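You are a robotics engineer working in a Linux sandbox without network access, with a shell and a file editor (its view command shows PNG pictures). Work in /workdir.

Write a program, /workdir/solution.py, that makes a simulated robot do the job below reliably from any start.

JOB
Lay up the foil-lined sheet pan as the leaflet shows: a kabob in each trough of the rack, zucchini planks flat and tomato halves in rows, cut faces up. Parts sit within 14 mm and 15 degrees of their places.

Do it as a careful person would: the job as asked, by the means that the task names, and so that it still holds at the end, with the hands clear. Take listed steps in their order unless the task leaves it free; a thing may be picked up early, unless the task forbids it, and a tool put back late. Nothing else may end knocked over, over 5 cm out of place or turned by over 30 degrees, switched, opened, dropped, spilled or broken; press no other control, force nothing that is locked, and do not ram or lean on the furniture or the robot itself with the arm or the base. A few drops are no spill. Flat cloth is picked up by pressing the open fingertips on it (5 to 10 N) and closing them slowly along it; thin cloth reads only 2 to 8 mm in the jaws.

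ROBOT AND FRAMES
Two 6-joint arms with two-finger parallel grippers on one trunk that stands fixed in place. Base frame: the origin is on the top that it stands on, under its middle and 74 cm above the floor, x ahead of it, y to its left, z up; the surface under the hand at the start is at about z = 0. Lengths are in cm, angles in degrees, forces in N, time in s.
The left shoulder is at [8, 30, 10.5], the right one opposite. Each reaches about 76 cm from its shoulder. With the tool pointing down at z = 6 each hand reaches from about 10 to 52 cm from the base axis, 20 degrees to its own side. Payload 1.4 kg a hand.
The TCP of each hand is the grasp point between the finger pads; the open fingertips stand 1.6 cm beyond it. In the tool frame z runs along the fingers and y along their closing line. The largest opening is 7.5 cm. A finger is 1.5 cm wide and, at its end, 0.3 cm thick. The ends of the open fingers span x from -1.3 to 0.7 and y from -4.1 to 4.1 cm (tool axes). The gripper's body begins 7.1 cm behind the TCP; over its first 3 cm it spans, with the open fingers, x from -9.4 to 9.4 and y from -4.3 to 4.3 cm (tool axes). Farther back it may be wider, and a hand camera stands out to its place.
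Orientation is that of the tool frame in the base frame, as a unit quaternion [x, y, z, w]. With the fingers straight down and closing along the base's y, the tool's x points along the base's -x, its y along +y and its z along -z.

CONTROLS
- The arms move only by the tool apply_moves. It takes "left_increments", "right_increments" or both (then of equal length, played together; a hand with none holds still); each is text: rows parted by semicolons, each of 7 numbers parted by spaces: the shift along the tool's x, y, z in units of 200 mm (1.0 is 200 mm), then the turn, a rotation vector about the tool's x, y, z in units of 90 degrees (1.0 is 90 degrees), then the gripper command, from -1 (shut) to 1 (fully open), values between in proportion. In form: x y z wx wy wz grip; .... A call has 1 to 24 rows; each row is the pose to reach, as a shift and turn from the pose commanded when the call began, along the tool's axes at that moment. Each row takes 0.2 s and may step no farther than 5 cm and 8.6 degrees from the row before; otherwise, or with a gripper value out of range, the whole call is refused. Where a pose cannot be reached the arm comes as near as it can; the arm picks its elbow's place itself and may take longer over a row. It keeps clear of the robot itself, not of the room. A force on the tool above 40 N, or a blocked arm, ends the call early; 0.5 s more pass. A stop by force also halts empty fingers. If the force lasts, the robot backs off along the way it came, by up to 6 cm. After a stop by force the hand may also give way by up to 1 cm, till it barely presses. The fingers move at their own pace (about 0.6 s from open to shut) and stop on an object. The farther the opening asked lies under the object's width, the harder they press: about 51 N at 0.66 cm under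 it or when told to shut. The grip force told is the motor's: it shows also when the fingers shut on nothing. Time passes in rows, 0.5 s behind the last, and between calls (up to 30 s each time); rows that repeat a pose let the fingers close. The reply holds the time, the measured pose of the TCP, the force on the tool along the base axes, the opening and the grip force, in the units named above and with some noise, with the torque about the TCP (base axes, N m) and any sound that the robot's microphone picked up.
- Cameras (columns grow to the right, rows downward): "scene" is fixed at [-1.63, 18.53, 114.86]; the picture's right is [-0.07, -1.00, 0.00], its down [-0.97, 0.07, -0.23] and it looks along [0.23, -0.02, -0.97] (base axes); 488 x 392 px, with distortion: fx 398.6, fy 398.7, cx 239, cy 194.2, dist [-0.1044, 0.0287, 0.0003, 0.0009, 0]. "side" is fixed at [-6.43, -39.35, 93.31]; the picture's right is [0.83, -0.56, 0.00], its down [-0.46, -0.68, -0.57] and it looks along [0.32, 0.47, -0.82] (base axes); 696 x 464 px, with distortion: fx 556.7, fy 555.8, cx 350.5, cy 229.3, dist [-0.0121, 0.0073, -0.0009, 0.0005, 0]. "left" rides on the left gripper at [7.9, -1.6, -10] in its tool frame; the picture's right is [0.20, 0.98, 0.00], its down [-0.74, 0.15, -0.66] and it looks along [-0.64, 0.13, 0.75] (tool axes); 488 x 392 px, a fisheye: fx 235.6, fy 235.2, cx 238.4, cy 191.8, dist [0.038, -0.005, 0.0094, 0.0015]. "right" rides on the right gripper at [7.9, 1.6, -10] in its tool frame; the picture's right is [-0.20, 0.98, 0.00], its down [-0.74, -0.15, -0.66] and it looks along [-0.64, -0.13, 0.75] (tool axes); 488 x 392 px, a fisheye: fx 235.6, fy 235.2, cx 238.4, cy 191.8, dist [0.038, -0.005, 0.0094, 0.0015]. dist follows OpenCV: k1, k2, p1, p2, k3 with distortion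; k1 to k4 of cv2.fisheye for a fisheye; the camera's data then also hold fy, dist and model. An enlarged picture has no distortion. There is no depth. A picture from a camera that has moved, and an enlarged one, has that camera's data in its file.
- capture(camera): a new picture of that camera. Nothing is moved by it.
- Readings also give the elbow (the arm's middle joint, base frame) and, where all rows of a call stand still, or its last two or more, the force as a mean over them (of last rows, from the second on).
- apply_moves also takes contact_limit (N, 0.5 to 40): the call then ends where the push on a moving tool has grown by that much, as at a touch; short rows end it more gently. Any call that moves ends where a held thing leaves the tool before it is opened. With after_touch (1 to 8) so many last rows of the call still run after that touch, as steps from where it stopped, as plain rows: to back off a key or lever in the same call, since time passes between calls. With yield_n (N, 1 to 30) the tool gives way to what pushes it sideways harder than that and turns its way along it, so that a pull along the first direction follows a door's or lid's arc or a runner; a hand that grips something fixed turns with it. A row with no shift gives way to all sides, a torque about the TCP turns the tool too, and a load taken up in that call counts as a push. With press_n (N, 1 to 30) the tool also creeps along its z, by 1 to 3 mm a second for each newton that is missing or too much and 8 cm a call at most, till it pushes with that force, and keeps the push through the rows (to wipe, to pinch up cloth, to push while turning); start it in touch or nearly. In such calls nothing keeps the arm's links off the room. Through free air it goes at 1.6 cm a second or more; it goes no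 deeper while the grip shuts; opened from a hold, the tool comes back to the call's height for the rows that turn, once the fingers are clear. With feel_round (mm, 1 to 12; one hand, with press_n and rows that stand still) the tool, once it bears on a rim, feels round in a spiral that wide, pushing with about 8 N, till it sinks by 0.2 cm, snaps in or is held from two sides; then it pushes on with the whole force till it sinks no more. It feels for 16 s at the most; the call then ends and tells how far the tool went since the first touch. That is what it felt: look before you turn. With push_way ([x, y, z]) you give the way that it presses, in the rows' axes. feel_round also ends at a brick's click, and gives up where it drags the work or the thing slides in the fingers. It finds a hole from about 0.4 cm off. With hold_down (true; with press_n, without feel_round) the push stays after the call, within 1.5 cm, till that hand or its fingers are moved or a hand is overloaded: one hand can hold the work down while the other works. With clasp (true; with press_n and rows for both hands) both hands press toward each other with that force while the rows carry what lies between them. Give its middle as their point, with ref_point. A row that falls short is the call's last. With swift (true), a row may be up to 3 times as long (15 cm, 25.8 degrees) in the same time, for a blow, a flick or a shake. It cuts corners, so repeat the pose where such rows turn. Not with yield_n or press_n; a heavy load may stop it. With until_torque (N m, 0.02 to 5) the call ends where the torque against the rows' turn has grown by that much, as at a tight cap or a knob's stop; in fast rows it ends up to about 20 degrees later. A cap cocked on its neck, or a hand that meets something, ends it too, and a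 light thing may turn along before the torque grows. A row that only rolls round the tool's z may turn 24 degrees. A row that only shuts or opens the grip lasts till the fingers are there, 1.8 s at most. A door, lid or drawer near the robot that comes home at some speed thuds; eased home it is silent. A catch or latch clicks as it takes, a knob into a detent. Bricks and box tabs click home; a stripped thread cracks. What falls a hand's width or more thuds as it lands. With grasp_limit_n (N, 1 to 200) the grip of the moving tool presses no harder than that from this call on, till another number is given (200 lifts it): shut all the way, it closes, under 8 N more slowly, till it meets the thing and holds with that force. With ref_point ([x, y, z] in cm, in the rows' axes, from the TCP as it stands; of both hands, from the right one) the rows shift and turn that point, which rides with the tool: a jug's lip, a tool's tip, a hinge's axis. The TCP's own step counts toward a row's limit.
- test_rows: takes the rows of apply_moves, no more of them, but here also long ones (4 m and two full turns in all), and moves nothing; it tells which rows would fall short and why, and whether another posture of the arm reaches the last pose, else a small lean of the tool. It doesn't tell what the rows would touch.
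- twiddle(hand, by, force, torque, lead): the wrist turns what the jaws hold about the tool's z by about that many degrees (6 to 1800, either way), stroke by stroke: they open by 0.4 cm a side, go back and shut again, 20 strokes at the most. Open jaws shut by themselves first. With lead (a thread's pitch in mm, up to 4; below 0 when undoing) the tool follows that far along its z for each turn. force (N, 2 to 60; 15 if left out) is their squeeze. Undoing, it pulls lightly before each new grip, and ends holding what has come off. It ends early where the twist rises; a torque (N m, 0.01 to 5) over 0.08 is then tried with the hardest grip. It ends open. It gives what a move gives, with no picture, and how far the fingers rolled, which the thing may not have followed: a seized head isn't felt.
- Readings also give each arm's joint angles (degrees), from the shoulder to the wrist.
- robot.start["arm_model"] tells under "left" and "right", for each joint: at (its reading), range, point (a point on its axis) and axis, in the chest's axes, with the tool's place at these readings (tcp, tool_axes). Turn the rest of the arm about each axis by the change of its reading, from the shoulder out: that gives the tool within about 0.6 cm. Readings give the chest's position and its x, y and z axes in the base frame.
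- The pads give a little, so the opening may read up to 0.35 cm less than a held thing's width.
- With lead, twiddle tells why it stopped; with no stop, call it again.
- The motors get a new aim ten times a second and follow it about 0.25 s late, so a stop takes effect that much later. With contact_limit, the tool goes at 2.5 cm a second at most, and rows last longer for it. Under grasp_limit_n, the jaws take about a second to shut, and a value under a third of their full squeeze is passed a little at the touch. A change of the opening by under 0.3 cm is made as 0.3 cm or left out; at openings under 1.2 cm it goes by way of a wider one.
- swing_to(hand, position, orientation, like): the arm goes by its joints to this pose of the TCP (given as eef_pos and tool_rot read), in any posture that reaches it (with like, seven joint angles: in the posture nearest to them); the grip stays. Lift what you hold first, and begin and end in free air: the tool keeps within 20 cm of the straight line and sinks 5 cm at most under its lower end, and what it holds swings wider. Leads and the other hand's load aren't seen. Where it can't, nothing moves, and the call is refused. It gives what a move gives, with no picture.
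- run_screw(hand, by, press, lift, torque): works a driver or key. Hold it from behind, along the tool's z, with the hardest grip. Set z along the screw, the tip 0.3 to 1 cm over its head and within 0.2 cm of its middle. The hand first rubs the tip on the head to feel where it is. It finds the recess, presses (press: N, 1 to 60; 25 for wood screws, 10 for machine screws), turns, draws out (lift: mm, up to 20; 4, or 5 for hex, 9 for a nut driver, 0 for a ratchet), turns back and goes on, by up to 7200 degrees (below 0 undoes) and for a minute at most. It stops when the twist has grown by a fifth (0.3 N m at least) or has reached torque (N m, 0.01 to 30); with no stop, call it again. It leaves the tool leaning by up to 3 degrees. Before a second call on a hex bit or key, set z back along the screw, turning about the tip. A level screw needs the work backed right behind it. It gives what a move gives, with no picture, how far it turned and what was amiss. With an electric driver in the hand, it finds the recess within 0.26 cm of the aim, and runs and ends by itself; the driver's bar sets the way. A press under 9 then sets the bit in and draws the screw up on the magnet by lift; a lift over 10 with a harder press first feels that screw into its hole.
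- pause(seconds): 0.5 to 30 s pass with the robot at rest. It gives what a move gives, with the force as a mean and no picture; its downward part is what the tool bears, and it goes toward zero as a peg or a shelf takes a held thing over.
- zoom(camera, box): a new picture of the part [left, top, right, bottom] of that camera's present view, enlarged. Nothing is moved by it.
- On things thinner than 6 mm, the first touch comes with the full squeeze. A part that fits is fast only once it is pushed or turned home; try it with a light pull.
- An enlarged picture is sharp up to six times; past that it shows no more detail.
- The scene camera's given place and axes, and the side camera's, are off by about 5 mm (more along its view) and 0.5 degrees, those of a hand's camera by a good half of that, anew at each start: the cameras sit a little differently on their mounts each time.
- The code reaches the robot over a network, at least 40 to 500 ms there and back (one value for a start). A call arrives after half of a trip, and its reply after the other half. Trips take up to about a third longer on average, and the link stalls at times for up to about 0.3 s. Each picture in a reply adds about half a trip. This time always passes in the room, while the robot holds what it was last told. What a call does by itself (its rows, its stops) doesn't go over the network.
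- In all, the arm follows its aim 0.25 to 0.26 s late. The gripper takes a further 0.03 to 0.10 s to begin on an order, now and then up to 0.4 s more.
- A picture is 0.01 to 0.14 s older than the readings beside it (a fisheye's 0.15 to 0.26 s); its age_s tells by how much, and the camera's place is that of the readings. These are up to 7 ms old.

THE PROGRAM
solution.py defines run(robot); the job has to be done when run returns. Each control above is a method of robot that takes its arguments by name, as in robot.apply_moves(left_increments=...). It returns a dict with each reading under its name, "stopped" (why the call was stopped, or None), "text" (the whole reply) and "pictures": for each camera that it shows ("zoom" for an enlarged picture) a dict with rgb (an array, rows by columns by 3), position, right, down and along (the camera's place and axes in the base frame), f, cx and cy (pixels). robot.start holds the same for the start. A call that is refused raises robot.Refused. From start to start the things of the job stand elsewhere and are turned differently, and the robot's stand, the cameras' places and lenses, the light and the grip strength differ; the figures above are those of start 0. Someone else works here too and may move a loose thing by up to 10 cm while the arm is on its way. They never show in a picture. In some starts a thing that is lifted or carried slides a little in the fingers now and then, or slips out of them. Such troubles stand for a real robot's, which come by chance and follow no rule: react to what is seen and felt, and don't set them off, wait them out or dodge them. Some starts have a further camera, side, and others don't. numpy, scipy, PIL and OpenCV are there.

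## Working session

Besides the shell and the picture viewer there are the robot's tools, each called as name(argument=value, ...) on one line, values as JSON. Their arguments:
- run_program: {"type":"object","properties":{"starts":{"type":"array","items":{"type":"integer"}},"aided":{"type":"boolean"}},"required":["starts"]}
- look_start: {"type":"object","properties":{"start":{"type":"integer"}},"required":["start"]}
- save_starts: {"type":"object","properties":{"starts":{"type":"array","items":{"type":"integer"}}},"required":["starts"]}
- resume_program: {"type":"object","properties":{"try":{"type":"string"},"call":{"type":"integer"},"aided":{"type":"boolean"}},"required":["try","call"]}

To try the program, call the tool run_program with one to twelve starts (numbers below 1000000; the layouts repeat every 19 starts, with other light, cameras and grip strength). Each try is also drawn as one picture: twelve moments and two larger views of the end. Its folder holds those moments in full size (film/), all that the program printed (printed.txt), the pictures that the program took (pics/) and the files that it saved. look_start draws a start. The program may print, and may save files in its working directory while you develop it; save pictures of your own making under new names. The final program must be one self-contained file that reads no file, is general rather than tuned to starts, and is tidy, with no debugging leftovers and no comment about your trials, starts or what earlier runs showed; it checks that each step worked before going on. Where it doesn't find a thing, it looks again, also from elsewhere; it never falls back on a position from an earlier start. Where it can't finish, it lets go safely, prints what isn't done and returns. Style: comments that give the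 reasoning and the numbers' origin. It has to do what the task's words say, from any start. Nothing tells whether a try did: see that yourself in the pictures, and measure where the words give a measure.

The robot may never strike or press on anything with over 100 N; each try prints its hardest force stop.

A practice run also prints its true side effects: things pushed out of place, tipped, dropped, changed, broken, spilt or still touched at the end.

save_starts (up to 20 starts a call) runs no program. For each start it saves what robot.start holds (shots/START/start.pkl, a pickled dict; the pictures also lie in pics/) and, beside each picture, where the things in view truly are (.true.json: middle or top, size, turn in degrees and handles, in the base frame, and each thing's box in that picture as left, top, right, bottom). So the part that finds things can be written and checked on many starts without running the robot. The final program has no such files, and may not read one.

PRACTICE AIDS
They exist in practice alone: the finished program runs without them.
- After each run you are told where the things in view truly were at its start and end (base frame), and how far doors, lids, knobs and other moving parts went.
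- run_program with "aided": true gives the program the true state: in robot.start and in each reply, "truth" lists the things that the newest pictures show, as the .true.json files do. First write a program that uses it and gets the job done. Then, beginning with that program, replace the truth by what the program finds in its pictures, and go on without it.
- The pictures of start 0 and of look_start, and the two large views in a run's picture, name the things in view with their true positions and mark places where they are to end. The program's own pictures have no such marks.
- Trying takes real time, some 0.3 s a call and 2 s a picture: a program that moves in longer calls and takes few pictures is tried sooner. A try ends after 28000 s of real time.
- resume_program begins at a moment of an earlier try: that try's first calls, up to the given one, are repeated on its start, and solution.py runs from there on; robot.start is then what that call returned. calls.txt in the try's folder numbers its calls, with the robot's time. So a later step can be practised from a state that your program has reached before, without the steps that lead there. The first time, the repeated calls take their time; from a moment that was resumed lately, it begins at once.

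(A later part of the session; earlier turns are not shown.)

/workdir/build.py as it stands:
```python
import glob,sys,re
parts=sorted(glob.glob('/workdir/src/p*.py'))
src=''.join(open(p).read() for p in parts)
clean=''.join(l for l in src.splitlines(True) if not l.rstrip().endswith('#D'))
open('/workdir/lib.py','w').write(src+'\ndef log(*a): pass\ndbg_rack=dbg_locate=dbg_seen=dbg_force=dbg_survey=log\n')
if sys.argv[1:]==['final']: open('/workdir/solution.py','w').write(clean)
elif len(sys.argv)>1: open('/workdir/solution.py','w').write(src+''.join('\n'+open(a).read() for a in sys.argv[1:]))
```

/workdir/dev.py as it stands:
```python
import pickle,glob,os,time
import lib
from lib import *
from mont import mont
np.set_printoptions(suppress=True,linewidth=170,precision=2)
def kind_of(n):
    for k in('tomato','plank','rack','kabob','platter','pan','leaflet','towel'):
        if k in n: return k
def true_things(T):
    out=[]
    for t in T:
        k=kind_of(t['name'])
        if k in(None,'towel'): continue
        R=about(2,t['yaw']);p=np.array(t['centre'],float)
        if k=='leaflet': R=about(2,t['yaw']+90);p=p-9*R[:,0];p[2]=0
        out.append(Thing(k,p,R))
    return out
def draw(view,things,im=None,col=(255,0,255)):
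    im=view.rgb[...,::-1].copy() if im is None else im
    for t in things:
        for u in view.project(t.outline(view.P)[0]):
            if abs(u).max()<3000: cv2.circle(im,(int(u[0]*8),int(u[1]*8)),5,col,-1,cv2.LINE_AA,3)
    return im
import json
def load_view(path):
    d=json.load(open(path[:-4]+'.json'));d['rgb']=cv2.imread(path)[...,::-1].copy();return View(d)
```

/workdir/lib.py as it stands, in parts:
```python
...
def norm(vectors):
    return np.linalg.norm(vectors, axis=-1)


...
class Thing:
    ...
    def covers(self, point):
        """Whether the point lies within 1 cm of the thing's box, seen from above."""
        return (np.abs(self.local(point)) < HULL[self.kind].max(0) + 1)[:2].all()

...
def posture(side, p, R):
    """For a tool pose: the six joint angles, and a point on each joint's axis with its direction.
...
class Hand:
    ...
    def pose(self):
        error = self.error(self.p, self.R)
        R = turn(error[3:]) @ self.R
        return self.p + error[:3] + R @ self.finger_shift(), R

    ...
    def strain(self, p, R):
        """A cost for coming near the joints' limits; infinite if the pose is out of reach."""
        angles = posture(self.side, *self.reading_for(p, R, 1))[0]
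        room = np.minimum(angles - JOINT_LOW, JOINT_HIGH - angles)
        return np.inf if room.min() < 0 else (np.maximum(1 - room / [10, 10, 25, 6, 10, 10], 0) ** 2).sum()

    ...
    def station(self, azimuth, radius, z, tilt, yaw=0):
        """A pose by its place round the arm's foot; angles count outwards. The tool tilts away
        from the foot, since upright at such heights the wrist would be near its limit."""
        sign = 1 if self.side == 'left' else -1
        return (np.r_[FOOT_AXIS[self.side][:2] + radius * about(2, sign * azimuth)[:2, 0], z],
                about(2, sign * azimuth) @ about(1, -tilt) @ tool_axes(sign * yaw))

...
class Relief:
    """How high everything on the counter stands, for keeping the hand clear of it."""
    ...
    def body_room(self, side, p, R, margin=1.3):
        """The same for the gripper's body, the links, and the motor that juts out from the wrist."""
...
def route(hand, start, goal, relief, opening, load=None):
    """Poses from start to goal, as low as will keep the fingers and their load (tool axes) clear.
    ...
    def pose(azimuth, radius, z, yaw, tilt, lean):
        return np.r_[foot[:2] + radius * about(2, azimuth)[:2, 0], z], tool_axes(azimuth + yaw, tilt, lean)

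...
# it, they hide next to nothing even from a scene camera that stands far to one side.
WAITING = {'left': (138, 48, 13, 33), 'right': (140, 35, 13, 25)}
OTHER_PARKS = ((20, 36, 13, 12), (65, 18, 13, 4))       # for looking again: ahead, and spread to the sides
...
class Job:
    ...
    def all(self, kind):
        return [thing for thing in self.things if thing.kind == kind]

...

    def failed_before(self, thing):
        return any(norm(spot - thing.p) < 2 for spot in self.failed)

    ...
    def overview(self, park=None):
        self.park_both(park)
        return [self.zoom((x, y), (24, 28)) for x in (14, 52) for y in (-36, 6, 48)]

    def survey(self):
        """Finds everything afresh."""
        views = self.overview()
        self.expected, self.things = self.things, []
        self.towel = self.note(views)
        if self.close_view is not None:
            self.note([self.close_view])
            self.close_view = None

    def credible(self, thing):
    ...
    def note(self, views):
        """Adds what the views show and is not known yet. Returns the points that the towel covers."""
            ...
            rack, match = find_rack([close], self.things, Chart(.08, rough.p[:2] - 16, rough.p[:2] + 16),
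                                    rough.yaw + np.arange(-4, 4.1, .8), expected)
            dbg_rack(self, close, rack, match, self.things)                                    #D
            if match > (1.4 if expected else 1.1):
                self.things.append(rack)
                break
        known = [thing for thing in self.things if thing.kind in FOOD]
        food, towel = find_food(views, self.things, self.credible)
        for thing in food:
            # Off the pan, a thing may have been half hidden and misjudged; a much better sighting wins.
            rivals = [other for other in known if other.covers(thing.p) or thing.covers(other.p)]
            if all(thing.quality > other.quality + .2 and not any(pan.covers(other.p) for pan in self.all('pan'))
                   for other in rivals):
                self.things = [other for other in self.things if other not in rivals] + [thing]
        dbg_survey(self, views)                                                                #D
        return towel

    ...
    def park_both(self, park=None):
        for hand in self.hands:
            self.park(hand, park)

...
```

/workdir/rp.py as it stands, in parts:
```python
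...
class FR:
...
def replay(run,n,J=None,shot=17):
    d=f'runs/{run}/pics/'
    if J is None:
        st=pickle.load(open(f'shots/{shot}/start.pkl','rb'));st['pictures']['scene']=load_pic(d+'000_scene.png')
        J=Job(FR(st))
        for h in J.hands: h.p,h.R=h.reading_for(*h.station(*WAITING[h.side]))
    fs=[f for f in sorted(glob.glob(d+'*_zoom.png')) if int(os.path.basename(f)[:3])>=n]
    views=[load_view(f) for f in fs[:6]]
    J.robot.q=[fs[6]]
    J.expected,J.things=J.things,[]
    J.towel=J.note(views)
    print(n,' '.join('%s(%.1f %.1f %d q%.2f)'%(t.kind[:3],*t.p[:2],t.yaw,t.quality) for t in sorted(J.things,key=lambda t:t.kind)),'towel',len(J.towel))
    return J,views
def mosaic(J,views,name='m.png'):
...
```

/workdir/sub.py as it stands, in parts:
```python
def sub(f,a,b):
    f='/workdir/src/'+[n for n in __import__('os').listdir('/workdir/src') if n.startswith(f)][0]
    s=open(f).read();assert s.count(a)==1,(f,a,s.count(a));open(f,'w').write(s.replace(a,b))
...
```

```bash
cd /workdir
cp -r src src_v2; cat sub.py; cat > e13.py <<'E'
from sub import *
sub('p6','''        self.towel = self.note(views)
        if self.close_view''','''        self.towel = self.note(views)
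        if any(thing.quality < .55 and self.on_pan(thing) for thing in self.things):
            self.note(self.overview(OTHER_PARKS[0]))    # from far to the right, a waiting elbow hides a corner
            self.park_both()
        if self.close_view''')
sub('p6','''    def failed_before(self, thing):''','''    def on_pan(self, thing):
        return any(pan.covers(thing.p) for pan in self.all('pan'))

    def failed_before(self, thing):''')
sub('p6','''        for thing in food:
            # Off the pan, a thing may have been half hidden and misjudged; a much better sighting wins.
            rivals = [other for other in known if other.covers(thing.p) or thing.covers(other.p)]
            if all(thing.quality > other.quality + .2 and not any(pan.covers(other.p) for pan in self.all('pan'))
                   for other in rivals):
''','''        by_hand = norm(views[0].P - self.scene.P) > 1
        for thing in food:
            # A thing may have been half hidden and misjudged; a much better sighting wins. But where
            # it lies on the pan is best told by the camera that placed the pan.
            rivals = [other for other in known if other.covers(thing.p) or thing.covers(other.p)]
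            if all(thing.quality > other.quality + .2
                   and not (by_hand and other.kind == thing.kind and self.on_pan(other)) for other in rivals):
''')
E
python3 e13.py && python3 build.py && cat > t1.py <<'E'
from rp import *
J=None
for n in (487,537,589): J,views=replay('080_start2010',n,J)
d='runs/080_start2010/pics/'
V=[load_view(d+'%03d_zoom.png'%i) for i in range(600,606)]
J.note(V)
print(' '.join('%s(%.1f %.1f %d q%.2f)'%(t.kind[:3],*t.p[:2],t.yaw,t.quality) for t in sorted(J.things,key=lambda t:t.kind)))
mosaic(J,V)
E
python3 t1.py; grep -n "def covers" -A6 src/p1*.py
```

```text
def sub(f,a,b):
    f='/workdir/src/'+[n for n in __import__('os').listdir('/workdir/src') if n.startswith(f)][0]
    s=open(f).read();assert s.count(a)==1,(f,a,s.count(a));open(f,'w').write(s.replace(a,b))
def between(f,a,b,new):
    f='/workdir/src/'+[n for n in __import__('os').listdir('/workdir/src') if n.startswith(f)][0]
    s=open(f).read();assert s.count(a)==1,(f,a,s.count(a));i=s.index(a);j=s.index(b,i) if b else len(s);open(f,'w').write(s[:i]+new+s[j:])
487 kab(35.9 6.5 91 q0.88) kab(31.1 6.4 91 q0.87) kab(40.6 6.3 91 q0.82) kab(45.4 6.2 91 q0.81) lea(57.3 -3.2 0 q1.00) pan(38.3 -2.1 1 q1.00) pla(40.7 -5.7 90 q0.91) pla(45.6 -6.2 90 q0.90) pla(36.0 -5.7 90 q0.61) pla(39.4 -34.1 89 q1.00) pla(39.2 28.5 90 q1.00) rac(38.1 6.2 90 q1.00) tom(31.3 -39.7 0 q0.86) tom(45.2 -13.6 0 q0.86) tom(51.3 -42.3 0 q0.84) towel 7127
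537 kab(35.9 6.5 91 q0.88) kab(31.1 6.4 91 q0.86) kab(40.6 6.3 91 q0.83) kab(45.4 6.2 91 q0.82) lea(57.3 -3.2 0 q1.00) pan(38.3 -2.2 0 q1.00) pla(40.7 -5.7 90 q0.91) pla(45.6 -6.2 90 q0.89) pla(36.0 -5.7 90 q0.63) pla(39.4 -34.1 89 q1.00) pla(39.2 28.5 90 q1.00) rac(38.1 6.2 90 q1.00) tom(38.8 -13.7 0 q0.87) tom(45.2 -13.6 0 q0.86) tom(51.2 -42.3 0 q0.84) towel 7112
589 kab(35.9 6.5 91 q0.88) kab(31.1 6.4 91 q0.85) kab(40.6 6.3 91 q0.82) kab(45.4 6.2 91 q0.81) kab(35.6 -13.4 11 q0.44) lea(57.3 -3.2 0 q1.00) pan(38.3 -2.2 1 q1.00) pla(40.7 -5.7 90 q0.91) pla(45.6 -6.2 90 q0.89) pla(36.0 -5.7 90 q0.73) pla(39.1 -34.0 89 q1.00) pla(39.2 28.5 90 q1.00) rac(38.1 6.1 90 q1.00) tom(38.8 -13.7 0 q0.87) tom(45.2 -13.6 0 q0.86) towel 7117
kab(35.9 6.5 91 q0.88) kab(31.1 6.4 91 q0.85) kab(40.6 6.3 91 q0.82) kab(45.4 6.2 91 q0.81) kab(35.6 -13.4 11 q0.44) lea(57.3 -3.2 0 q1.00) pan(38.3 -2.2 1 q1.00) pla(40.7 -5.7 90 q0.91) pla(45.6 -6.2 90 q0.89) pla(36.0 -5.7 90 q0.73) pla(30.9 -5.8 91 q0.89) pla(39.1 -34.0 89 q1.00) pla(39.2 28.5 90 q1.00) rac(38.1 6.1 90 q1.00) tom(38.8 -13.7 0 q0.87) tom(45.2 -13.6 0 q0.86)
84:    def covers(self, point):
85-        """Whether the point lies within 1 cm of the thing's box, seen from above."""
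86-        return (np.abs(self.local(point)) < HULL[self.kind].max(0) + 1)[:2].all()
87-
88-    def moved(self, motion, pivot):
89-        """The thing after a shift (motion[:3]) and a turn (motion[3:]) about the pivot."""
90-        Q = turn(motion[3:])
```

View /workdir/m.png

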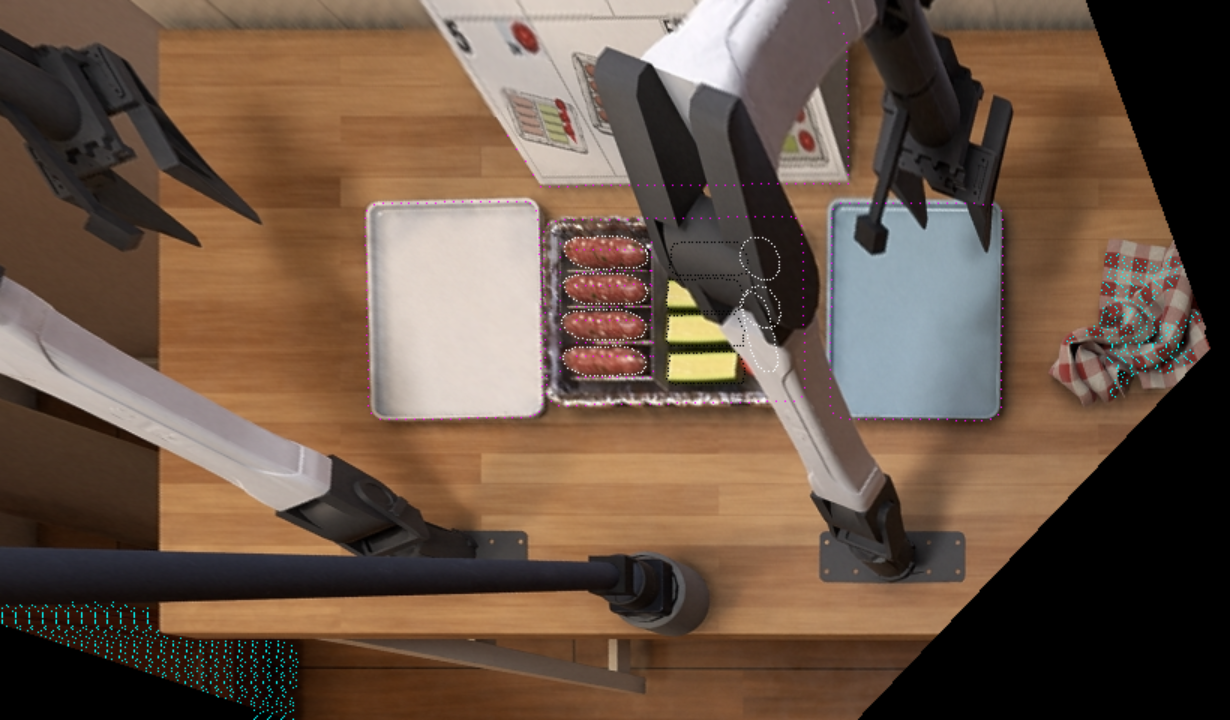

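```bash
cd /workdir && cat > t2.py <<'E'
from rp import *
st=pickle.load(open('shots/17/start.pkl','rb'));J=Job(FR(st));h=J.hands[1];rel=Relief([],np.zeros((0,3)))
eyes=dict(pickle.load(open('eyes.pkl','rb')))
for park in [(140,35,13,25),(140,31.5,12,8),(140,31,12,8),(140,31,12,5),(140,30,12,3),(140,32,12,10),(140,32.5,12,12),(141,32,12,8),(140,33,12,8,60),(140,33,12,8,-60)]:
    p,R=h.station(*park);a,P,_=posture('right',p,R)
    sh=[]
    for n in ('080_start2010','55','256','1176','1119'):
        e=eyes[n];q=P[2]+[0,0,5.5];s=e+(q-e)*(2-e[2])/(q-e)[2];sh.append(np.round(s[:2]))
    print(park,np.round(a),'room %.1f'%rel.body_room('right',p,R).min(),'strain %.2f'%h.strain(p,R),*sh, bool(route(h,h.pose(),(p,R),rel,7.5)))
E
python3 t2.py
```

```text
(140, 35, 13, 25) [-140.    3.  101.   51.   -0.    0.] room 16.5 strain 0.36 [33.  1.] [ 7. -9.] [ 17. -11.] [ 24. -14.] [ 16. -16.] True
(140, 31.5, 12, 8) [-140.   12.   92.   68.    0.    0.] room 18.4 strain 0.36 [26. -4.] [  2. -14.] [ 11. -16.] [ 18. -19.] [ 11. -21.] True
(140, 31, 12, 8) [-140.   10.   93.   68.    0.    0.] room 18.4 strain 0.36 [27. -3.] [  3. -13.] [ 12. -15.] [ 19. -18.] [ 11. -20.] True
(140, 31, 12, 5) [-140.   13.   90.   72.    0.    0.] room -72.3 strain 0.36 [25. -6.] [  1. -15.] [ 10. -17.] [ 17. -20.] [  9. -22.] True
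(140, 30, 12, 3) [-140.   13.   91.   73.    0.    0.] room 18.6 strain 0.36 [25. -5.] [  1. -15.] [ 10. -17.] [ 17. -19.] [ 10. -21.] True
(140, 32, 12, 10) [-140.   11.   93.   66.   -0.    0.] room 18.4 strain 0.36 [27. -4.] [  3. -13.] [ 12. -15.] [ 19. -18.] [ 11. -20.] True
(140, 32.5, 12, 12) [-140.   10.   94.   64.    0.    0.] room 18.2 strain 0.36 [28. -3.] [  3. -13.] [ 13. -15.] [ 20. -18.] [ 12. -20.] True
(141, 32, 12, 8) [-141.   13.   91.   69.    0.    0.] room 18.4 strain 0.49 [25. -5.] [  1. -14.] [ 11. -16.] [ 18. -19.] [ 10. -21.] True
(140, 33, 12, 8, 60) [-147.   11.   94.   68.    1.  -53.] room 18.0 strain inf [26. -2.] [  2. -12.] [ 11. -14.] [ 18. -17.] [ 10. -19.] False
(140, 33, 12, 8, -60) [-133.   11.   94.   68.   -1.   53.] room -79.8 strain 0.00 [28. -5.] [  4. -14.] [ 13. -16.] [ 20. -19.] [ 12. -21.] True
```

```bash
cd /workdir && python3 - <<'E'
from sub import *
sub('p6',"'right': (140, 35, 13, 25)","'right': (140, 31, 12, 8)")
E
cat runs/079_start2008/printed.txt; cut -c1-220 runs/079_start2008/calls.txt | sed -n 50,100p
```

```text
The rack needs another try: the force on the tool changed by as much as was asked.
The pan is laid up as the leaflet shows.
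50 106.2 s pause
51 107.1 s apply_moves
52 108.8 s apply_moves
53 114.5 s apply_moves
54 116.0 s apply_moves
55 117.3 s apply_moves
56 117.5 s zoom
57 117.8 s zoom
58 118.2 s zoom
59 118.5 s zoom
60 118.9 s zoom
61 119.2 s zoom
62 119.8 s zoom
63 122.1 s test_rows
64 123.1 s apply_moves
65 128.8 s apply_moves
66 130.5 s apply_moves
67 130.7 s capture
68 132.0 s apply_moves
69 133.1 s apply_moves
70 134.7 s apply_moves
71 136.0 s apply_moves
72 137.5 s apply_moves
73 138.8 s pause
74 140.5 s apply_moves
75 140.7 s capture
76 146.5 s apply_moves
77 148.0 s apply_moves
78 148.2 s capture
79 149.5 s apply_moves
80 151.4 s apply_moves
81 152.7 s apply_moves
82 153.8 s apply_moves
83 155.5 s apply_moves
84 161.1 s apply_moves
85 164.8 s apply_moves
86 165.9 s apply_moves
87 166.1 s zoom
88 166.4 s zoom
89 166.7 s zoom
90 167.1 s zoom
91 167.4 s zoom
92 167.7 s zoom
93 168.4 s zoom
94 176.1 s test_rows
95 177.2 s apply_moves
96 182.9 s apply_moves
97 185.6 s apply_moves
98 185.8 s capture
99 187.1 s apply_moves
100 188.2 s apply_moves
```

```bash
cd /workdir && sed -n 36,56p runs/079_start2008/calls.txt | tr '\n' ';'; ls runs/079_start2008/pics | grep -v json | sed -n 15,32p | tr '\n' ' '; python3 build.py shim.py
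```

```text
36 87.2 s zoom;37 87.5 s zoom;38 87.8 s zoom;39 88.2 s zoom;40 88.9 s zoom;41 91.1 s test_rows;42 92.2 s apply_moves;43 97.8 s apply_moves;44 99.3 s apply_moves;45 99.5 s capture;46 100.8 s apply_moves;47 102.5 s apply_moves;48 103.9 s apply_moves;49 105.0 s pause;50 106.2 s pause;51 107.1 s apply_moves;52 108.8 s apply_moves;53 114.5 s apply_moves;54 116.0 s apply_moves;55 117.3 s apply_moves;56 117.5 s zoom;026_left.png 033_right.png 036_right.png 038_right.png 041_right.png 045_zoom.png 046_zoom.png 047_zoom.png 048_zoom.png 049_zoom.png 050_zoom.png 051_zoom.png 058_left.png 071_zoom.png 072_zoom.png 073_zoom.png 074_zoom.png 075_zoom.png 
```

```bash
cd /workdir && python3 - <<'E'
import cv2,numpy as np,glob
d='runs/079_start2008/pics/'
fs=sorted(glob.glob(d+'*.png'))
names=['051_zoom','058_left','077_zoom']+[f.split('/')[-1][:-4] for f in fs if 'left' in f and 78<int(f.split('/')[-1][:3])<90][:1]
print(names)
ims=[cv2.resize(cv2.imread(d+n+'.png'),(560,450)) for n in names]
cv2.imwrite('m.png',np.vstack([np.hstack(ims[:2]),np.hstack(ims[2:])]))
E
```

```text
['051_zoom', '058_left', '077_zoom', '084_left']
```

View /workdir/m.png

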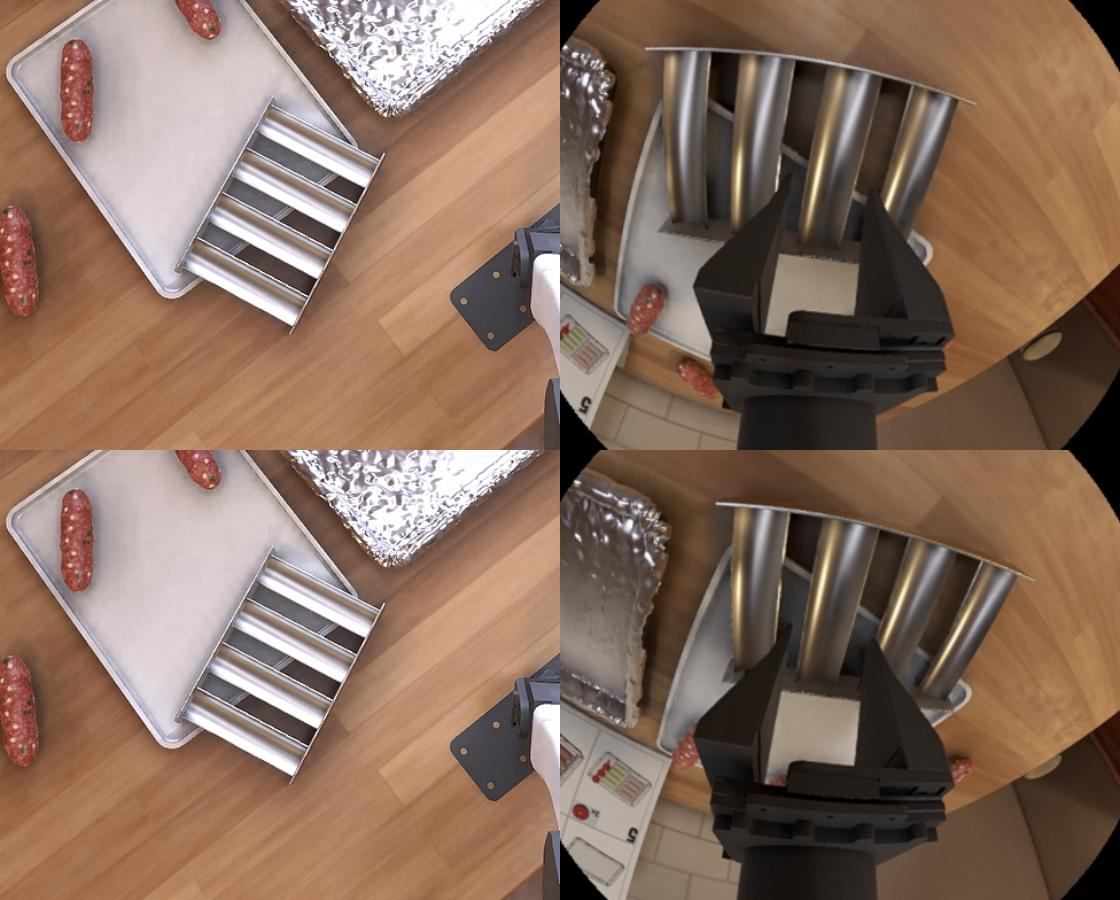

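run_program(starts=[2010,1176,256], aided=true)

```text
start 2010: the program ran to its end; ended at 944 s after 546 calls; force stops 0; side effects: pan tomato broken; picture: runs/081_start2010/film.png
truly, at the start (base frame, cm): foil-lined sheet pan middle [37.8, -1.9, 1.2], turned 1.0 degrees; kabob rack middle [32.2, 28.5, 1.7], turned 1.0 degrees; shaped beef kabob middle [46.3, 37.0, 1.9], turned 3.0 degrees; zucchini plank middle [8.6, -12.2, 0.9], turned 35.0 degrees; shaped beef kabob middle [45.8, 31.6, 1.9], turned -1.0 degrees; zucchini plank middle [31.2, -25.2, 1.3], turned -3.0 degrees; shaped beef kabob middle [46.5, 22.6, 1.9], turned -86.0 degrees; zucchini plank middle [61.6, -32.1, 0.9], turned -104.0 degrees; shaped beef kabob middle [59.2, 34.3, 1.5], turned -79.0 degrees; zucchini plank middle [49.3, -28.4, 1.3], turned -95.0 degrees; tomato half middle [30.9, -39.5, 1.6], turned -90.0 degrees; tomato half middle [40.0, -37.7, 1.6], turned 113.0 degrees; tomato half middle [50.9, -42.0, 1.6], turned -63.0 degrees; meat platter middle [39.0, 28.7, 0.6], turned -89.0 degrees; vegetable platter middle [39.4, -33.5, 0.6], turned -90.0 degrees; checked tea towel middle [35.6, -64.0, 1.8], its own corners [[32.6, -56.0, 0.1], [26.8, -61.8, 1.8], [42.5, -74.5, 0.1], [49.5, -59.7, 0.1]], 33% lying open
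truly, at the end (base frame, cm): foil-lined sheet pan middle [37.8, -1.9, 1.2], turned 1.0 degrees; kabob rack middle [37.6, 6.5, 1.7], turned -90.0 degrees; shaped beef kabob middle [35.0, 6.4, 2.9], turned -90.0 degrees; zucchini plank middle [30.5, -5.8, 1.3], turned 92.0 degrees; shaped beef kabob middle [39.9, 6.4, 2.9], turned -90.0 degrees; zucchini plank middle [40.3, -5.7, 1.3], turned 91.0 degrees; shaped beef kabob middle [44.7, 6.4, 2.9], turned 90.0 degrees; zucchini plank middle [35.3, -5.8, 1.3], turned 91.0 degrees; shaped beef kabob middle [30.4, 6.4, 2.9], turned 90.0 degrees; zucchini plank middle [45.2, -6.0, 1.3], turned -89.0 degrees; tomato half middle [38.0, -13.8, 1.6], turned -30.0 degrees; tomato half middle [44.4, -13.9, 1.6], turned 161.0 degrees; tomato half middle [31.5, -14.0, 1.6], turned -120.0 degrees
The pan is laid up as the leaflet shows.

start 1176: the program ran to its end; ended at 976 s after 558 calls; force stops 0; side effects: none; picture: runs/081_start1176/film.png
truly, at the start (base frame, cm): foil-lined sheet pan middle [27.8, -2.9, 1.2], turned -4.0 degrees; kabob rack middle [20.1, 28.8, 1.7], turned 0.0 degrees; shaped beef kabob middle [34.4, 36.9, 1.9], turned 2.0 degrees; zucchini plank middle [22.8, -47.6, 0.9], turned -169.0 degrees; shaped beef kabob middle [33.8, 31.5, 1.9], turned -2.0 degrees; zucchini plank middle [26.1, -28.4, 1.3], turned -93.0 degrees; shaped beef kabob middle [25.8, 46.0, 1.5], turned -155.0 degrees; zucchini plank middle [32.7, -29.2, 1.3], turned -88.0 degrees; shaped beef kabob middle [33.9, 20.7, 1.9], turned -2.0 degrees; zucchini plank middle [39.3, -28.4, 1.3], turned -95.0 degrees; tomato half middle [-2.1, -16.3, 1.2], turned -170.0 degrees; tomato half middle [52.8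, -31.3, 1.2], turned -137.0 degrees; tomato half middle [40.4, -47.2, 1.2], turned -157.0 degrees; vegetable platter middle [29.4, -33.5, 0.6], turned -90.0 degrees; meat platter middle [26.9, 28.8, 0.6], turned -90.0 degrees; leaflet middle [54.7, 1.7, 13.3], turned -86.0 degrees
truly, at the end (base frame, cm): foil-lined sheet pan middle [27.8, -2.9, 1.2], turned -4.0 degrees; kabob rack middle [28.7, 5.8, 1.7], turned -95.0 degrees; shaped beef kabob middle [26.2, 5.8, 2.9], turned -95.0 degrees; zucchini plank middle [19.9, -6.0, 1.3], turned 86.0 degrees; shaped beef kabob middle [31.0, 5.7, 2.8], turned -95.0 degrees; zucchini plank middle [30.0, -6.6, 1.3], turned -94.0 degrees; shaped beef kabob middle [21.5, 6.3, 2.8], turned 85.0 degrees; zucchini plank middle [34.9, -7.4, 1.3], turned -95.0 degrees; shaped beef kabob middle [35.9, 5.0, 2.9], turned -95.0 degrees; zucchini plank middle [25.1, -6.2, 1.3], turned -94.0 degrees; tomato half middle [26.3, -14.5, 1.6], turned 178.0 degrees; tomato half middle [33.3, -15.3, 1.6], turned 7.0 degrees; tomato half middle [20.2, -14.2, 1.6], turned 71.0 degrees
The plank needs another try: it slipped out of the fingers.
The tomato needs another try: the arm cannot get there.
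The pan is laid up as the leaflet shows.

start 256: the program ran to its end; ended at 762 s after 464 calls; force stops 0; side effects: none; picture: runs/081_start256/film.png
truly, at the start (base frame, cm): foil-lined sheet pan middle [37.4, 3.0, 1.2], turned 0.0 degrees; kabob rack middle [25.1, 34.3, 1.8], turned 5.0 degrees; shaped beef kabob middle [59.8, 35.8, 1.5], turned -19.0 degrees; zucchini plank middle [13.4, -2.8, 0.9], turned -67.0 degrees; shaped beef kabob middle [39.3, 42.3, 1.9], turned -153.0 degrees; zucchini plank middle [36.1, -23.4, 1.3], turned -93.0 degrees; shaped beef kabob middle [44.2, 36.6, 1.9], turned 19.0 degrees; zucchini plank middle [42.7, -24.2, 1.3], turned -88.0 degrees; shaped beef kabob middle [42.4, 29.5, 1.9], turned -150.0 degrees; zucchini plank middle [49.3, -23.4, 1.3], turned -95.0 degrees; tomato half middle [35.7, -34.6, 1.6], turned -126.0 degrees; tomato half middle [61.1, -21.6, 1.2], turned 54.0 degrees; tomato half middle [51.5, -37.6, 1.6], turned -174.0 degrees; vegetable platter middle [39.4, -28.5, 0.6], turned -90.0 degrees; meat platter middle [36.2, 37.0, 0.6], turned -73.0 degrees; checked tea towel middle [35.6, -59.0, 1.8], its own corners [[32.6, -51.0, 0.1], [26.8, -56.8, 1.8], [42.5, -69.5, 0.1], [49.5, -54.7, 0.1]], 33% lying open
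truly, at the end (base frame, cm): foil-lined sheet pan middle [37.4, 3.0, 1.2], turned 0.0 degrees; kabob rack middle [37.2, 11.9, 1.7], turned -90.0 degrees; shaped beef kabob middle [29.9, 12.1, 2.9], turned -90.0 degrees; zucchini plank middle [34.9, -0.5, 1.3], turned -89.0 degrees; shaped beef kabob middle [34.7, 12.1, 2.9], turned 90.0 degrees; zucchini plank middle [39.7, -0.9, 1.3], turned -89.0 degrees; shaped beef kabob middle [39.5, 12.2, 2.9], turned -90.0 degrees; zucchini plank middle [44.8, -1.0, 1.3], turned -88.0 degrees; shaped beef kabob middle [44.4, 12.0, 2.9], turned 90.0 degrees; zucchini plank middle [30.0, -0.7, 1.3], turned -89.0 degrees; tomato half middle [43.8, -8.7, 1.6], turned -43.0 degrees; tomato half middle [31.3, -8.7, 1.6], turned 91.0 degrees; tomato half middle [37.3, -8.9, 1.6], turned 126.0 degrees
The kabob needs another try: the held thing left the tool.
The pan is laid up as the leaflet shows.
```

```bash
cd /workdir; cat shim.py; ls runs/081_start2010 | head -30; grep -n -A28 "MOVE tomato" runs/081_start2010/log.txt | cut -c1-230
```

```text
import pickle,time,traceback
np.set_printoptions(suppress=True,linewidth=170,precision=2)
LOG=open('log.txt','w');STATE={'n':0,'truth':None,'t':0};REC=[]
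def log(*a):
    print('%4d %3d'%(STATE['t'],STATE['n']),*[round(float(x),2) if isinstance(x,(float,np.floating)) else x for x in a],file=LOG,flush=True)
def _draw(view,things,im=None,col=(255,0,255)):
    im=view.rgb[...,::-1].copy() if im is None else im
    for t in things:
        for u in view.project(t.outline(view.P)[0]):
            if abs(u).max()<3000: cv2.circle(im,(int(u[0]*8),int(u[1]*8)),5,col,-1,cv2.LINE_AA,3)
    return im
def dbg_locate(hand,view,near,motion,p,score,cov):
    log('  locate',hand.side,'m',motion*[1,1,1,57,57,57],'score',score,'sd',np.sqrt(cov[:3,:3].trace()/3))
    cv2.imwrite('%03d_loc.jpg'%STATE['n'],_draw(view,[t.moved(motion,p) for t in near]))
def dbg_seen(hand,view,seen,motion,support):
    log('  seen',seen.kind,seen.p,'m',motion*[1,1,1,57,57,57],'support',support)
    cv2.imwrite('%03d_seen.jpg'%STATE['n'],_draw(view,[seen],col=(0,255,255)))
RACKS=[]
def dbg_rack(job,view,rack,match,fixtures):
    T=job.robot.truth.get(STATE['n'],[]);tr=[t for t in T if 'rack' in t['name']]
    log('rack',rack.p,rack.yaw,'match',match,'truth',[(t['centre'],t['yaw']) for t in tr])
    v=copy.copy(view);v.maps=None;v.free=None
    RACKS.append((v,T,[(t.kind,t.p,t.R) for t in fixtures],(rack.p,rack.R),match))
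    pickle.dump([(r[0].__dict__,*r[1:]) for r in RACKS],open('racks.pkl','wb'))
def dbg_force(hand,p):
    log('  at',hand.pose()[0]-p,'F',hand.reply[hand.side+'_wrist_force'])
def dbg_survey(job,views):
    ch=Chart(.2)
    for v in views:
        for i,c in enumerate('bgr'): v.maps[c]=v.rgb[...,2-i].astype(np.float32)
    m=ch.mosaic(views,'bgr',2)[0];im=np.dstack([m[c] for c in 'bgr']).astype(np.uint8)
    im[tuple(ch.index(job.towel[::7]).T)]=(255,255,0)
    for t in job.things:
        P=t.outline(job.scene.P)[0];r=P-job.scene.P;P=job.scene.P+r*((2-job.scene.P[2])/r[:,2:])
        im[tuple(ch.index(P).T)]=(255,0,255) if t.kind not in FOOD else (0,0,0) if t.kind=='plank' else (255,255,255)
    cv2.imwrite('%03d_survey.jpg'%STATE['n'],im[::-1,::-1])
    log('survey',' '.join('%s(%.1f %.1f %d%s)'%(t.kind[:3],*t.p[:2],t.yaw,' q%.2f'%t.quality if t.quality<.6 else '') for t in sorted(job.things,key=lambda t:t.kind)))
    REC.append((STATE['n'],[(t.kind,t.p,t.R) for t in job.things],job.towel[::3],[(h.causes,h.finger_shift()) for h in job.hands]))
    pickle.dump(REC,open('rec.pkl','wb'))
class _Robot:
    def __init__(s,r): s.r=r;s.start=r.start if 'scene' in r.start.get('pictures',{}) else {**r.start,**r.capture(camera='scene')};s.Refused=r.Refused;s.truth={}
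    def __getattr__(s,name):
        f=getattr(s.r,name)
        def call(**k):
            STATE['n']+=1
            r=f(**k)
            STATE['t']=r.get('time_s',STATE['t'])
            if r.get('truth'): s.truth[STATE['n']]=r['truth']
            if r.get('stopped'): log('  STOPPED',r['stopped'],r['text'][-400:].replace('\n',' | '))
            for line in r.get('text','').split('\n'):
                if 'sound' in line or 'short' in line or 'leant' in line or 'touch' in line: log('  TEXT',line[:200])
            return r
        return call
_run=run
def run(robot):
    r=_Robot(robot)
    try: _run(r)
    except Exception: log(traceback.format_exc());print(traceback.format_exc()[-600:])
    finally: pickle.dump(r.truth,open('truth.pkl','wb'))
011_survey.jpg
014_loc.jpg
016_loc.jpg
018_loc.jpg
020_loc.jpg
025_loc.jpg
027_loc.jpg
029_loc.jpg
031_loc.jpg
040_survey.jpg
045_loc.jpg
045_seen.jpg
053_seen.jpg
057_loc.jpg
057_seen.jpg
072_survey.jpg
077_loc.jpg
077_seen.jpg
088_seen.jpg
093_loc.jpg
093_seen.jpg
111_survey.jpg
116_loc.jpg
116_seen.jpg
127_seen.jpg
131_loc.jpg
131_seen.jpg
146_survey.jpg
151_loc.jpg
151_seen.jpg
168: 718 407 MOVE tomato [ 40.45 -37.89   1.55] 0.07 -> [ 44.75 -14.09   1.55] right [0.  0.  0.  0.  1.2] lean 0.0 skew 0 6.6 0.0 0.0
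169- 736 411   locate right m [-0.02 -0.18 -0.09  0.34  0.23  0.1 ] score 46.63 sd 0.19
170- 736 411   seen tomato [ 40.43 -37.94   1.52] m [-0.02 -0.06 -0.03 -0.03  0.34 -0.06] support 0.91
171- 739 413   at [-0.06 -0.07 -0.03] F [0.2, 0.0, -0.3]
172- 740 414   at [ 0.05 -0.02  0.07] F [-0.7, 0.5, 0.0]
173- 744 417 shut 4.56 3.6
174- 746 419   seen tomato [-0.12 -0.07  1.24] m [-0.06 -0.01  0.05  0.92  1.18 -0.05] support 0.83
175- 751 421   pan check [array([ 0. ,  0.2, -0. ])]
176- 751 422   seen tomato [-0.24 -0.09  1.25] m [-0.13 -0.02  0.01  0.41  1.3  -0.09] support 0.8
177- 751 422   locate right m [ 0.15  0.23  0.06 -0.84 -0.01  0.32] score 102.11 sd 0.18
178- 755 425   at [ 0.06  0.01 -0.03] F [1.2, 0.4, 0.4]
179- 757 426   at [-0.06  0.06 -0.01] F [1.0, 0.0, -0.2]
180- 757 427 opened 5.26
181- 771 438 rack [37.93  5.95  1.7 ] 89.96 match 2.08 truth [([37.6, 6.5, 1.7], -90.0)]
182- 771 438 survey kab(35.7 6.4 90) kab(30.9 6.2 91) kab(40.4 6.1 91) kab(45.2 6.1 91) lea(57.3 -3.2 0) pan(38.1 -2.3 0) pla(35.7 -6.1 90) pla(30.9 -6.1 90) pla(45.6 -6.3 90) pla(40.8 -6.1 90) pla(39.4 -34.1 89) pla(39.2 28.5 90)
183: 771 439 MOVE tomato [ 31.3  -39.7    1.55] 0.01 -> [ 38.3  -14.11   1.55] right [0.  0.  0.  0.  1.2] lean 0.0 skew 0 6.6 0.0 0.0
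184- 787 443   locate right m [-0.02 -0.19 -0.05 -0.17 -0.12  0.09] score 35.46 sd 0.19
185- 787 443   seen tomato [ 31.27 -39.72   1.54] m [-0.04 -0.02 -0.01 -0.08  0.1  -0.13] support 0.93
186- 790 445   at [ 0.05 -0.01 -0.02] F [-0.2, -0.3, 0.1]
187- 792 446   at [ 0.   -0.01  0.02] F [-1.5, 0.6, -0.7]
188- 795 449 shut 4.61 2.4
189- 797 451   seen tomato [-0.07 -0.06  1.23] m [-0.04 -0.    0.04  0.89  0.72 -0.02] support 0.85
190- 803 453   pan check [array([-0. ,  0.1, -0. ])]
191- 803 454   seen tomato [-0.19 -0.11  1.26] m [-0.16 -0.04  0.05  0.47  3.89 -0.13] support 0.71
192- 803 454   locate right m [ 0.02  0.11  0.06 -0.16 -0.17  0.24] score 56.94 sd 0.18
193- 806 456   at [ 0.01  0.08 -0.03] F [1.1, -0.1, 1.0]
194- 810 459   at [0.05 0.08 0.01] F [-0.2, 0.4, -1.0]
195- 811 460 opened 5.31
196- 824 471 rack [37.92  5.93  1.7 ] 90.0 match 2.1 truth [([37.6, 6.5, 1.7], -90.0)]
197- 824 471 survey kab(35.7 6.4 90) kab(30.9 6.2 91) kab(40.4 6.1 91) kab(45.2 6.1 91) lea(57.3 -3.2 0) pan(38.1 -2.3 0) pla(35.7 -6.1 90) pla(30.9 -6.1 90) pla(45.6 -6.3 90) pla(40.8 -6.1 90) pla(39.4 -34.1 89) pla(39.2 28.5 90)
198: 824 472 MOVE tomato [ 51.25 -42.28   1.61] -0.28 -> [ 31.8  -14.2    1.55] right [0.  0.  0.  0.  1.2] lean 0.0 skew 0 6.6 0.0 0.0
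199- 843 477   wide [ 0.17 -0.04 -0.09  0.26  1.11 -0.21] 18.03 against 15.82
200- 843 477   locate right m [ 0.1  -0.06 -0.03  0.38  0.36 -0.26] score 15.82 sd 0.19
201- 843 477   seen tomato [ 51.26 -42.3    1.55] m [ 0.01 -0.01 -0.06 -0.6   0.77 -0.02] support 0.91
202- 846 479   at [-0.07  0.06  0.01] F [-0.1, 0.1, -0.2]
203- 849 482   at [-0.05  0.03  0.1 ] F [-2.3, 0.3, 1.9]
204- 857 488 shut 4.33 1.3
205- 860 491   seen tomato [-0.13 -0.06  1.34] m [-0.04 -0.01  0.09 -0.39  2.74  0.04] support 0.75
206- 867 494   pan check [array([-0. ,  0.1, -0. ])]
207- 867 495   seen tomato [-0.29 -0.08  1.36] m [-0.21  0.    0.03  1.66  5.02 -0.06] support 0.71
208- 867 495   wide [-0.05  0.9  -0.3  -0.69 -0.68  0.12] 37.08 against 24.1
209- 867 495   locate right m [-0.05  0.9  -0.3  -0.69 -0.68  0.12] score 37.08 sd 0.63
210- 873 498   at [-0.06  0.04  0.02] F [0.4, -0.7, 0.8]
211- 874 499   at [-0.   -0.01  0.08] F [-0.7, -0.4, 0.2]
212- 875 500 opened 5.01
213- 888 511 rack [37.94  5.96  1.7 ] 89.71 match 2.09 truth [([37.6, 6.5, 1.7], -90.0)]
214- 888 511 survey kab(35.7 6.4 90) kab(30.9 6.2 91) kab(40.4 6.1 91) kab(45.2 6.1 90) lea(57.3 -3.2 0) pan(38.1 -2.3 0) pla(35.7 -6.1 90) pla(45.6 -6.3 90) pla(30.9 -6.1 90) pla(40.8 -6.1 90) pla(39.4 -34.1 89) pla(39.2 28.5 90)
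215: 888 512 MOVE tomato [ 31.98 -13.11   1.55] -0.01 -> [ 31.81 -14.18   1.55] right [0.  0.  0.  0.  1.2] lean 0.0 skew 0 6.0 0.14 0.0
216- 906 517   locate right m [-0.06 -0.12 -0.16  0.25 -0.2  -0.41] score 29.17 sd 0.18
217- 906 517   seen tomato [ 31.84 -13.07   1.47] m [-0.13  0.03 -0.08 -0.36  0.04  0.05] support 0.76
218- 909 519   at [ 0.01 -0.12  0.09] F [-0.5, -0.2, 0.2]
219- 911 520   at [0.06 0.04 0.04] F [-0.2, 0.4, 1.0]
220- 917 526 shut 4.26 2.8
221- 919 528   seen tomato [-0.29 -0.03  1.17] m [-0.24  0.02  0.07 -1.14  6.84  0.16] support 0.67
222- 924 530   pan check [array([-0.,  0., -0.])]
223- 924 531   seen tomato [-0.25 -0.03  1.16] m [ 0.03  0.   -0.01  1.19  0.6  -0.07] support 0.63
224- 924 531   locate right m [ 0.03 -0.05  0.02 -0.42 -0.15  0.03] score 25.58 sd 0.18
225- 927 533   at [ 0.06 -0.07  0.05] F [1.0, -0.5, 0.2]
226- 928 534   at [0.05 0.03 0.02] F [0.4, 0.2, 0.0]
227- 929 535 opened 4.96
228- 942 546 rack [37.93  5.94  1.7 ] 89.9 match 2.11 truth [([37.6, 6.5, 1.7], -90.0)]
229- 942 546 survey kab(35.7 6.3 90) kab(30.9 6.2 91) kab(40.4 6.1 91) kab(45.2 6.1 90) lea(57.3 -3.2 0) pan(38.1 -2.2 0) pla(35.7 -6.1 90) pla(30.9 -6.1 90) pla(45.6 -6.3 90) pla(40.8 -6.1 90) pla(39.4 -34.1 89) pla(39.2 28.5 90)
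```

```bash
cd /workdir && sed -n '412,420p;444,451p;476,502p;517,528p' runs/081_start2010/calls.txt | tr '\n' ';'; echo; cat g9.py; ls g*.py; grep -h -B0 " shut 4\.[0-9]" runs/078_*/log.txt runs/081_*/log.txt; cat runs/077_start1271/printed.txt | head -20; ls runs/077_start1271
```

```text
412 737.8 s apply_moves;413 739.5 s apply_moves;414 740.8 s apply_moves;415 741.8 s apply_moves;416 743.1 s apply_moves;417 744.4 s apply_moves;418 746.3 s apply_moves;419 746.5 s capture;420 751.1 s apply_moves;444 789.0 s apply_moves;445 790.8 s apply_moves;446 792.0 s apply_moves;447 793.0 s apply_moves;448 794.4 s apply_moves;449 795.7 s apply_moves;450 797.7 s apply_moves;451 797.9 s capture;476 843.6 s apply_moves;477 843.7 s capture;478 845.1 s apply_moves;479 846.7 s apply_moves;480 847.9 s apply_moves;481 848.9 s apply_moves;482 849.9 s apply_moves;483 851.0 s apply_moves;484 852.3 s apply_moves;485 853.8 s apply_moves;486 855.0 s pause;487 856.0 s pause;488 857.4 s apply_moves;489 859.0 s apply_moves;490 860.1 s pause;491 860.3 s capture;492 865.9 s apply_moves;493 867.6 s apply_moves;494 867.7 s zoom;495 868.1 s capture;496 870.2 s apply_moves;497 872.0 s apply_moves;498 873.0 s apply_moves;499 874.2 s apply_moves;500 875.2 s apply_moves;501 876.9 s apply_moves;502 882.8 s apply_moves;517 907.0 s capture;518 908.3 s apply_moves;519 909.9 s apply_moves;520 911.1 s apply_moves;521 912.1 s apply_moves;522 913.5 s apply_moves;523 914.3 s apply_moves;524 915.4 s pause;525 916.5 s pause;526 917.9 s apply_moves;527 919.7 s apply_moves;528 919.8 s capture;
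import random,collections
def run(robot):
    out=open('log.txt','w');random.seed(2)
    def j(w,rows=1,d=(0,0,0),**k):
        return robot.apply_moves(right_increments='; '.join(['%.5f %.5f %.5f 0 0 0 %.5f'%(*[x/20 for x in d],2*w/7.5-1)]*rows),grasp_limit_n=200,**k)
    def W(r): return r['right_grip_width']
    def F(r): return r['right_gripper_force']
    T=[robot.start['time_s']]
    def s(r):
        dt=r['time_s']-T[0];T[0]=r['time_s']
        return '%d/%.1f'%(round(100*W(r)),F(r))+('!' if r['stopped'] else '')+'(%.1f)'%dt
    pos=[0,0,0]
    for rep in range(160):
        s(j(7.5));new=[random.uniform(-.3,.3),random.uniform(-.35,.35),random.uniform(-.2,.1)]
        s(j(6.6,d=[a-b for a,b in zip(new,pos)]));pos=new
        t=[]
        for w in (5.1,4.78):
            a=j(w);t.append(s(a))
        if F(a)<2.5:
            a=j(W(a)-.21);t.append(s(a))
        odd=F(a)<1.2 or a['stopped'] or W(a)<4.42
        if odd:
            t.append('ODD')
            for i in range(3): a=robot.pause(seconds=.5);t.append(s(a))
        print(rep,'%.2f %.2f %.2f'%tuple(pos),*t,file=out,flush=True)
        if odd and F(a)<.7: break
    j(7.5)
g1.py
g10.py
g11.py
g12.py
g2.py
g3.py
g4.py
g5.py
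g6.py
g7.py
g8.py
g9.py
 734 359 shut 4.61 2.0
--
 868 426 shut 4.54 3.4
--
1059 509 shut 4.54 2.6
--
 799 427 shut 4.55 2.7
--
 860 460 shut 4.55 3.0
--
 921 495 shut 4.6 2.5
--
 717 375 shut 4.6 2.5
--
 771 407 shut 4.55 2.6
--
 834 442 shut 4.59 2.4
--
 923 486 shut 4.54 2.6
--
 979 520 shut 4.54 2.2
--
1161 605 shut 4.54 1.9
--
 719 407 shut 4.58 1.3
--
 807 457 shut 4.54 2.8
--
 888 500 shut 4.55 3.2
--
 946 537 shut 4.54 2.0
--
 744 417 shut 4.56 3.6
--
 795 449 shut 4.61 2.4
--
 857 488 shut 4.33 1.3
--
 917 526 shut 4.26 2.8
--
 622 375 shut 4.53 2.7
--
 680 411 shut 4.54 2.8
--
 731 443 shut 4.54 2.3
calls.txt
film.png
log.txt
printed.txt
solution.py
```

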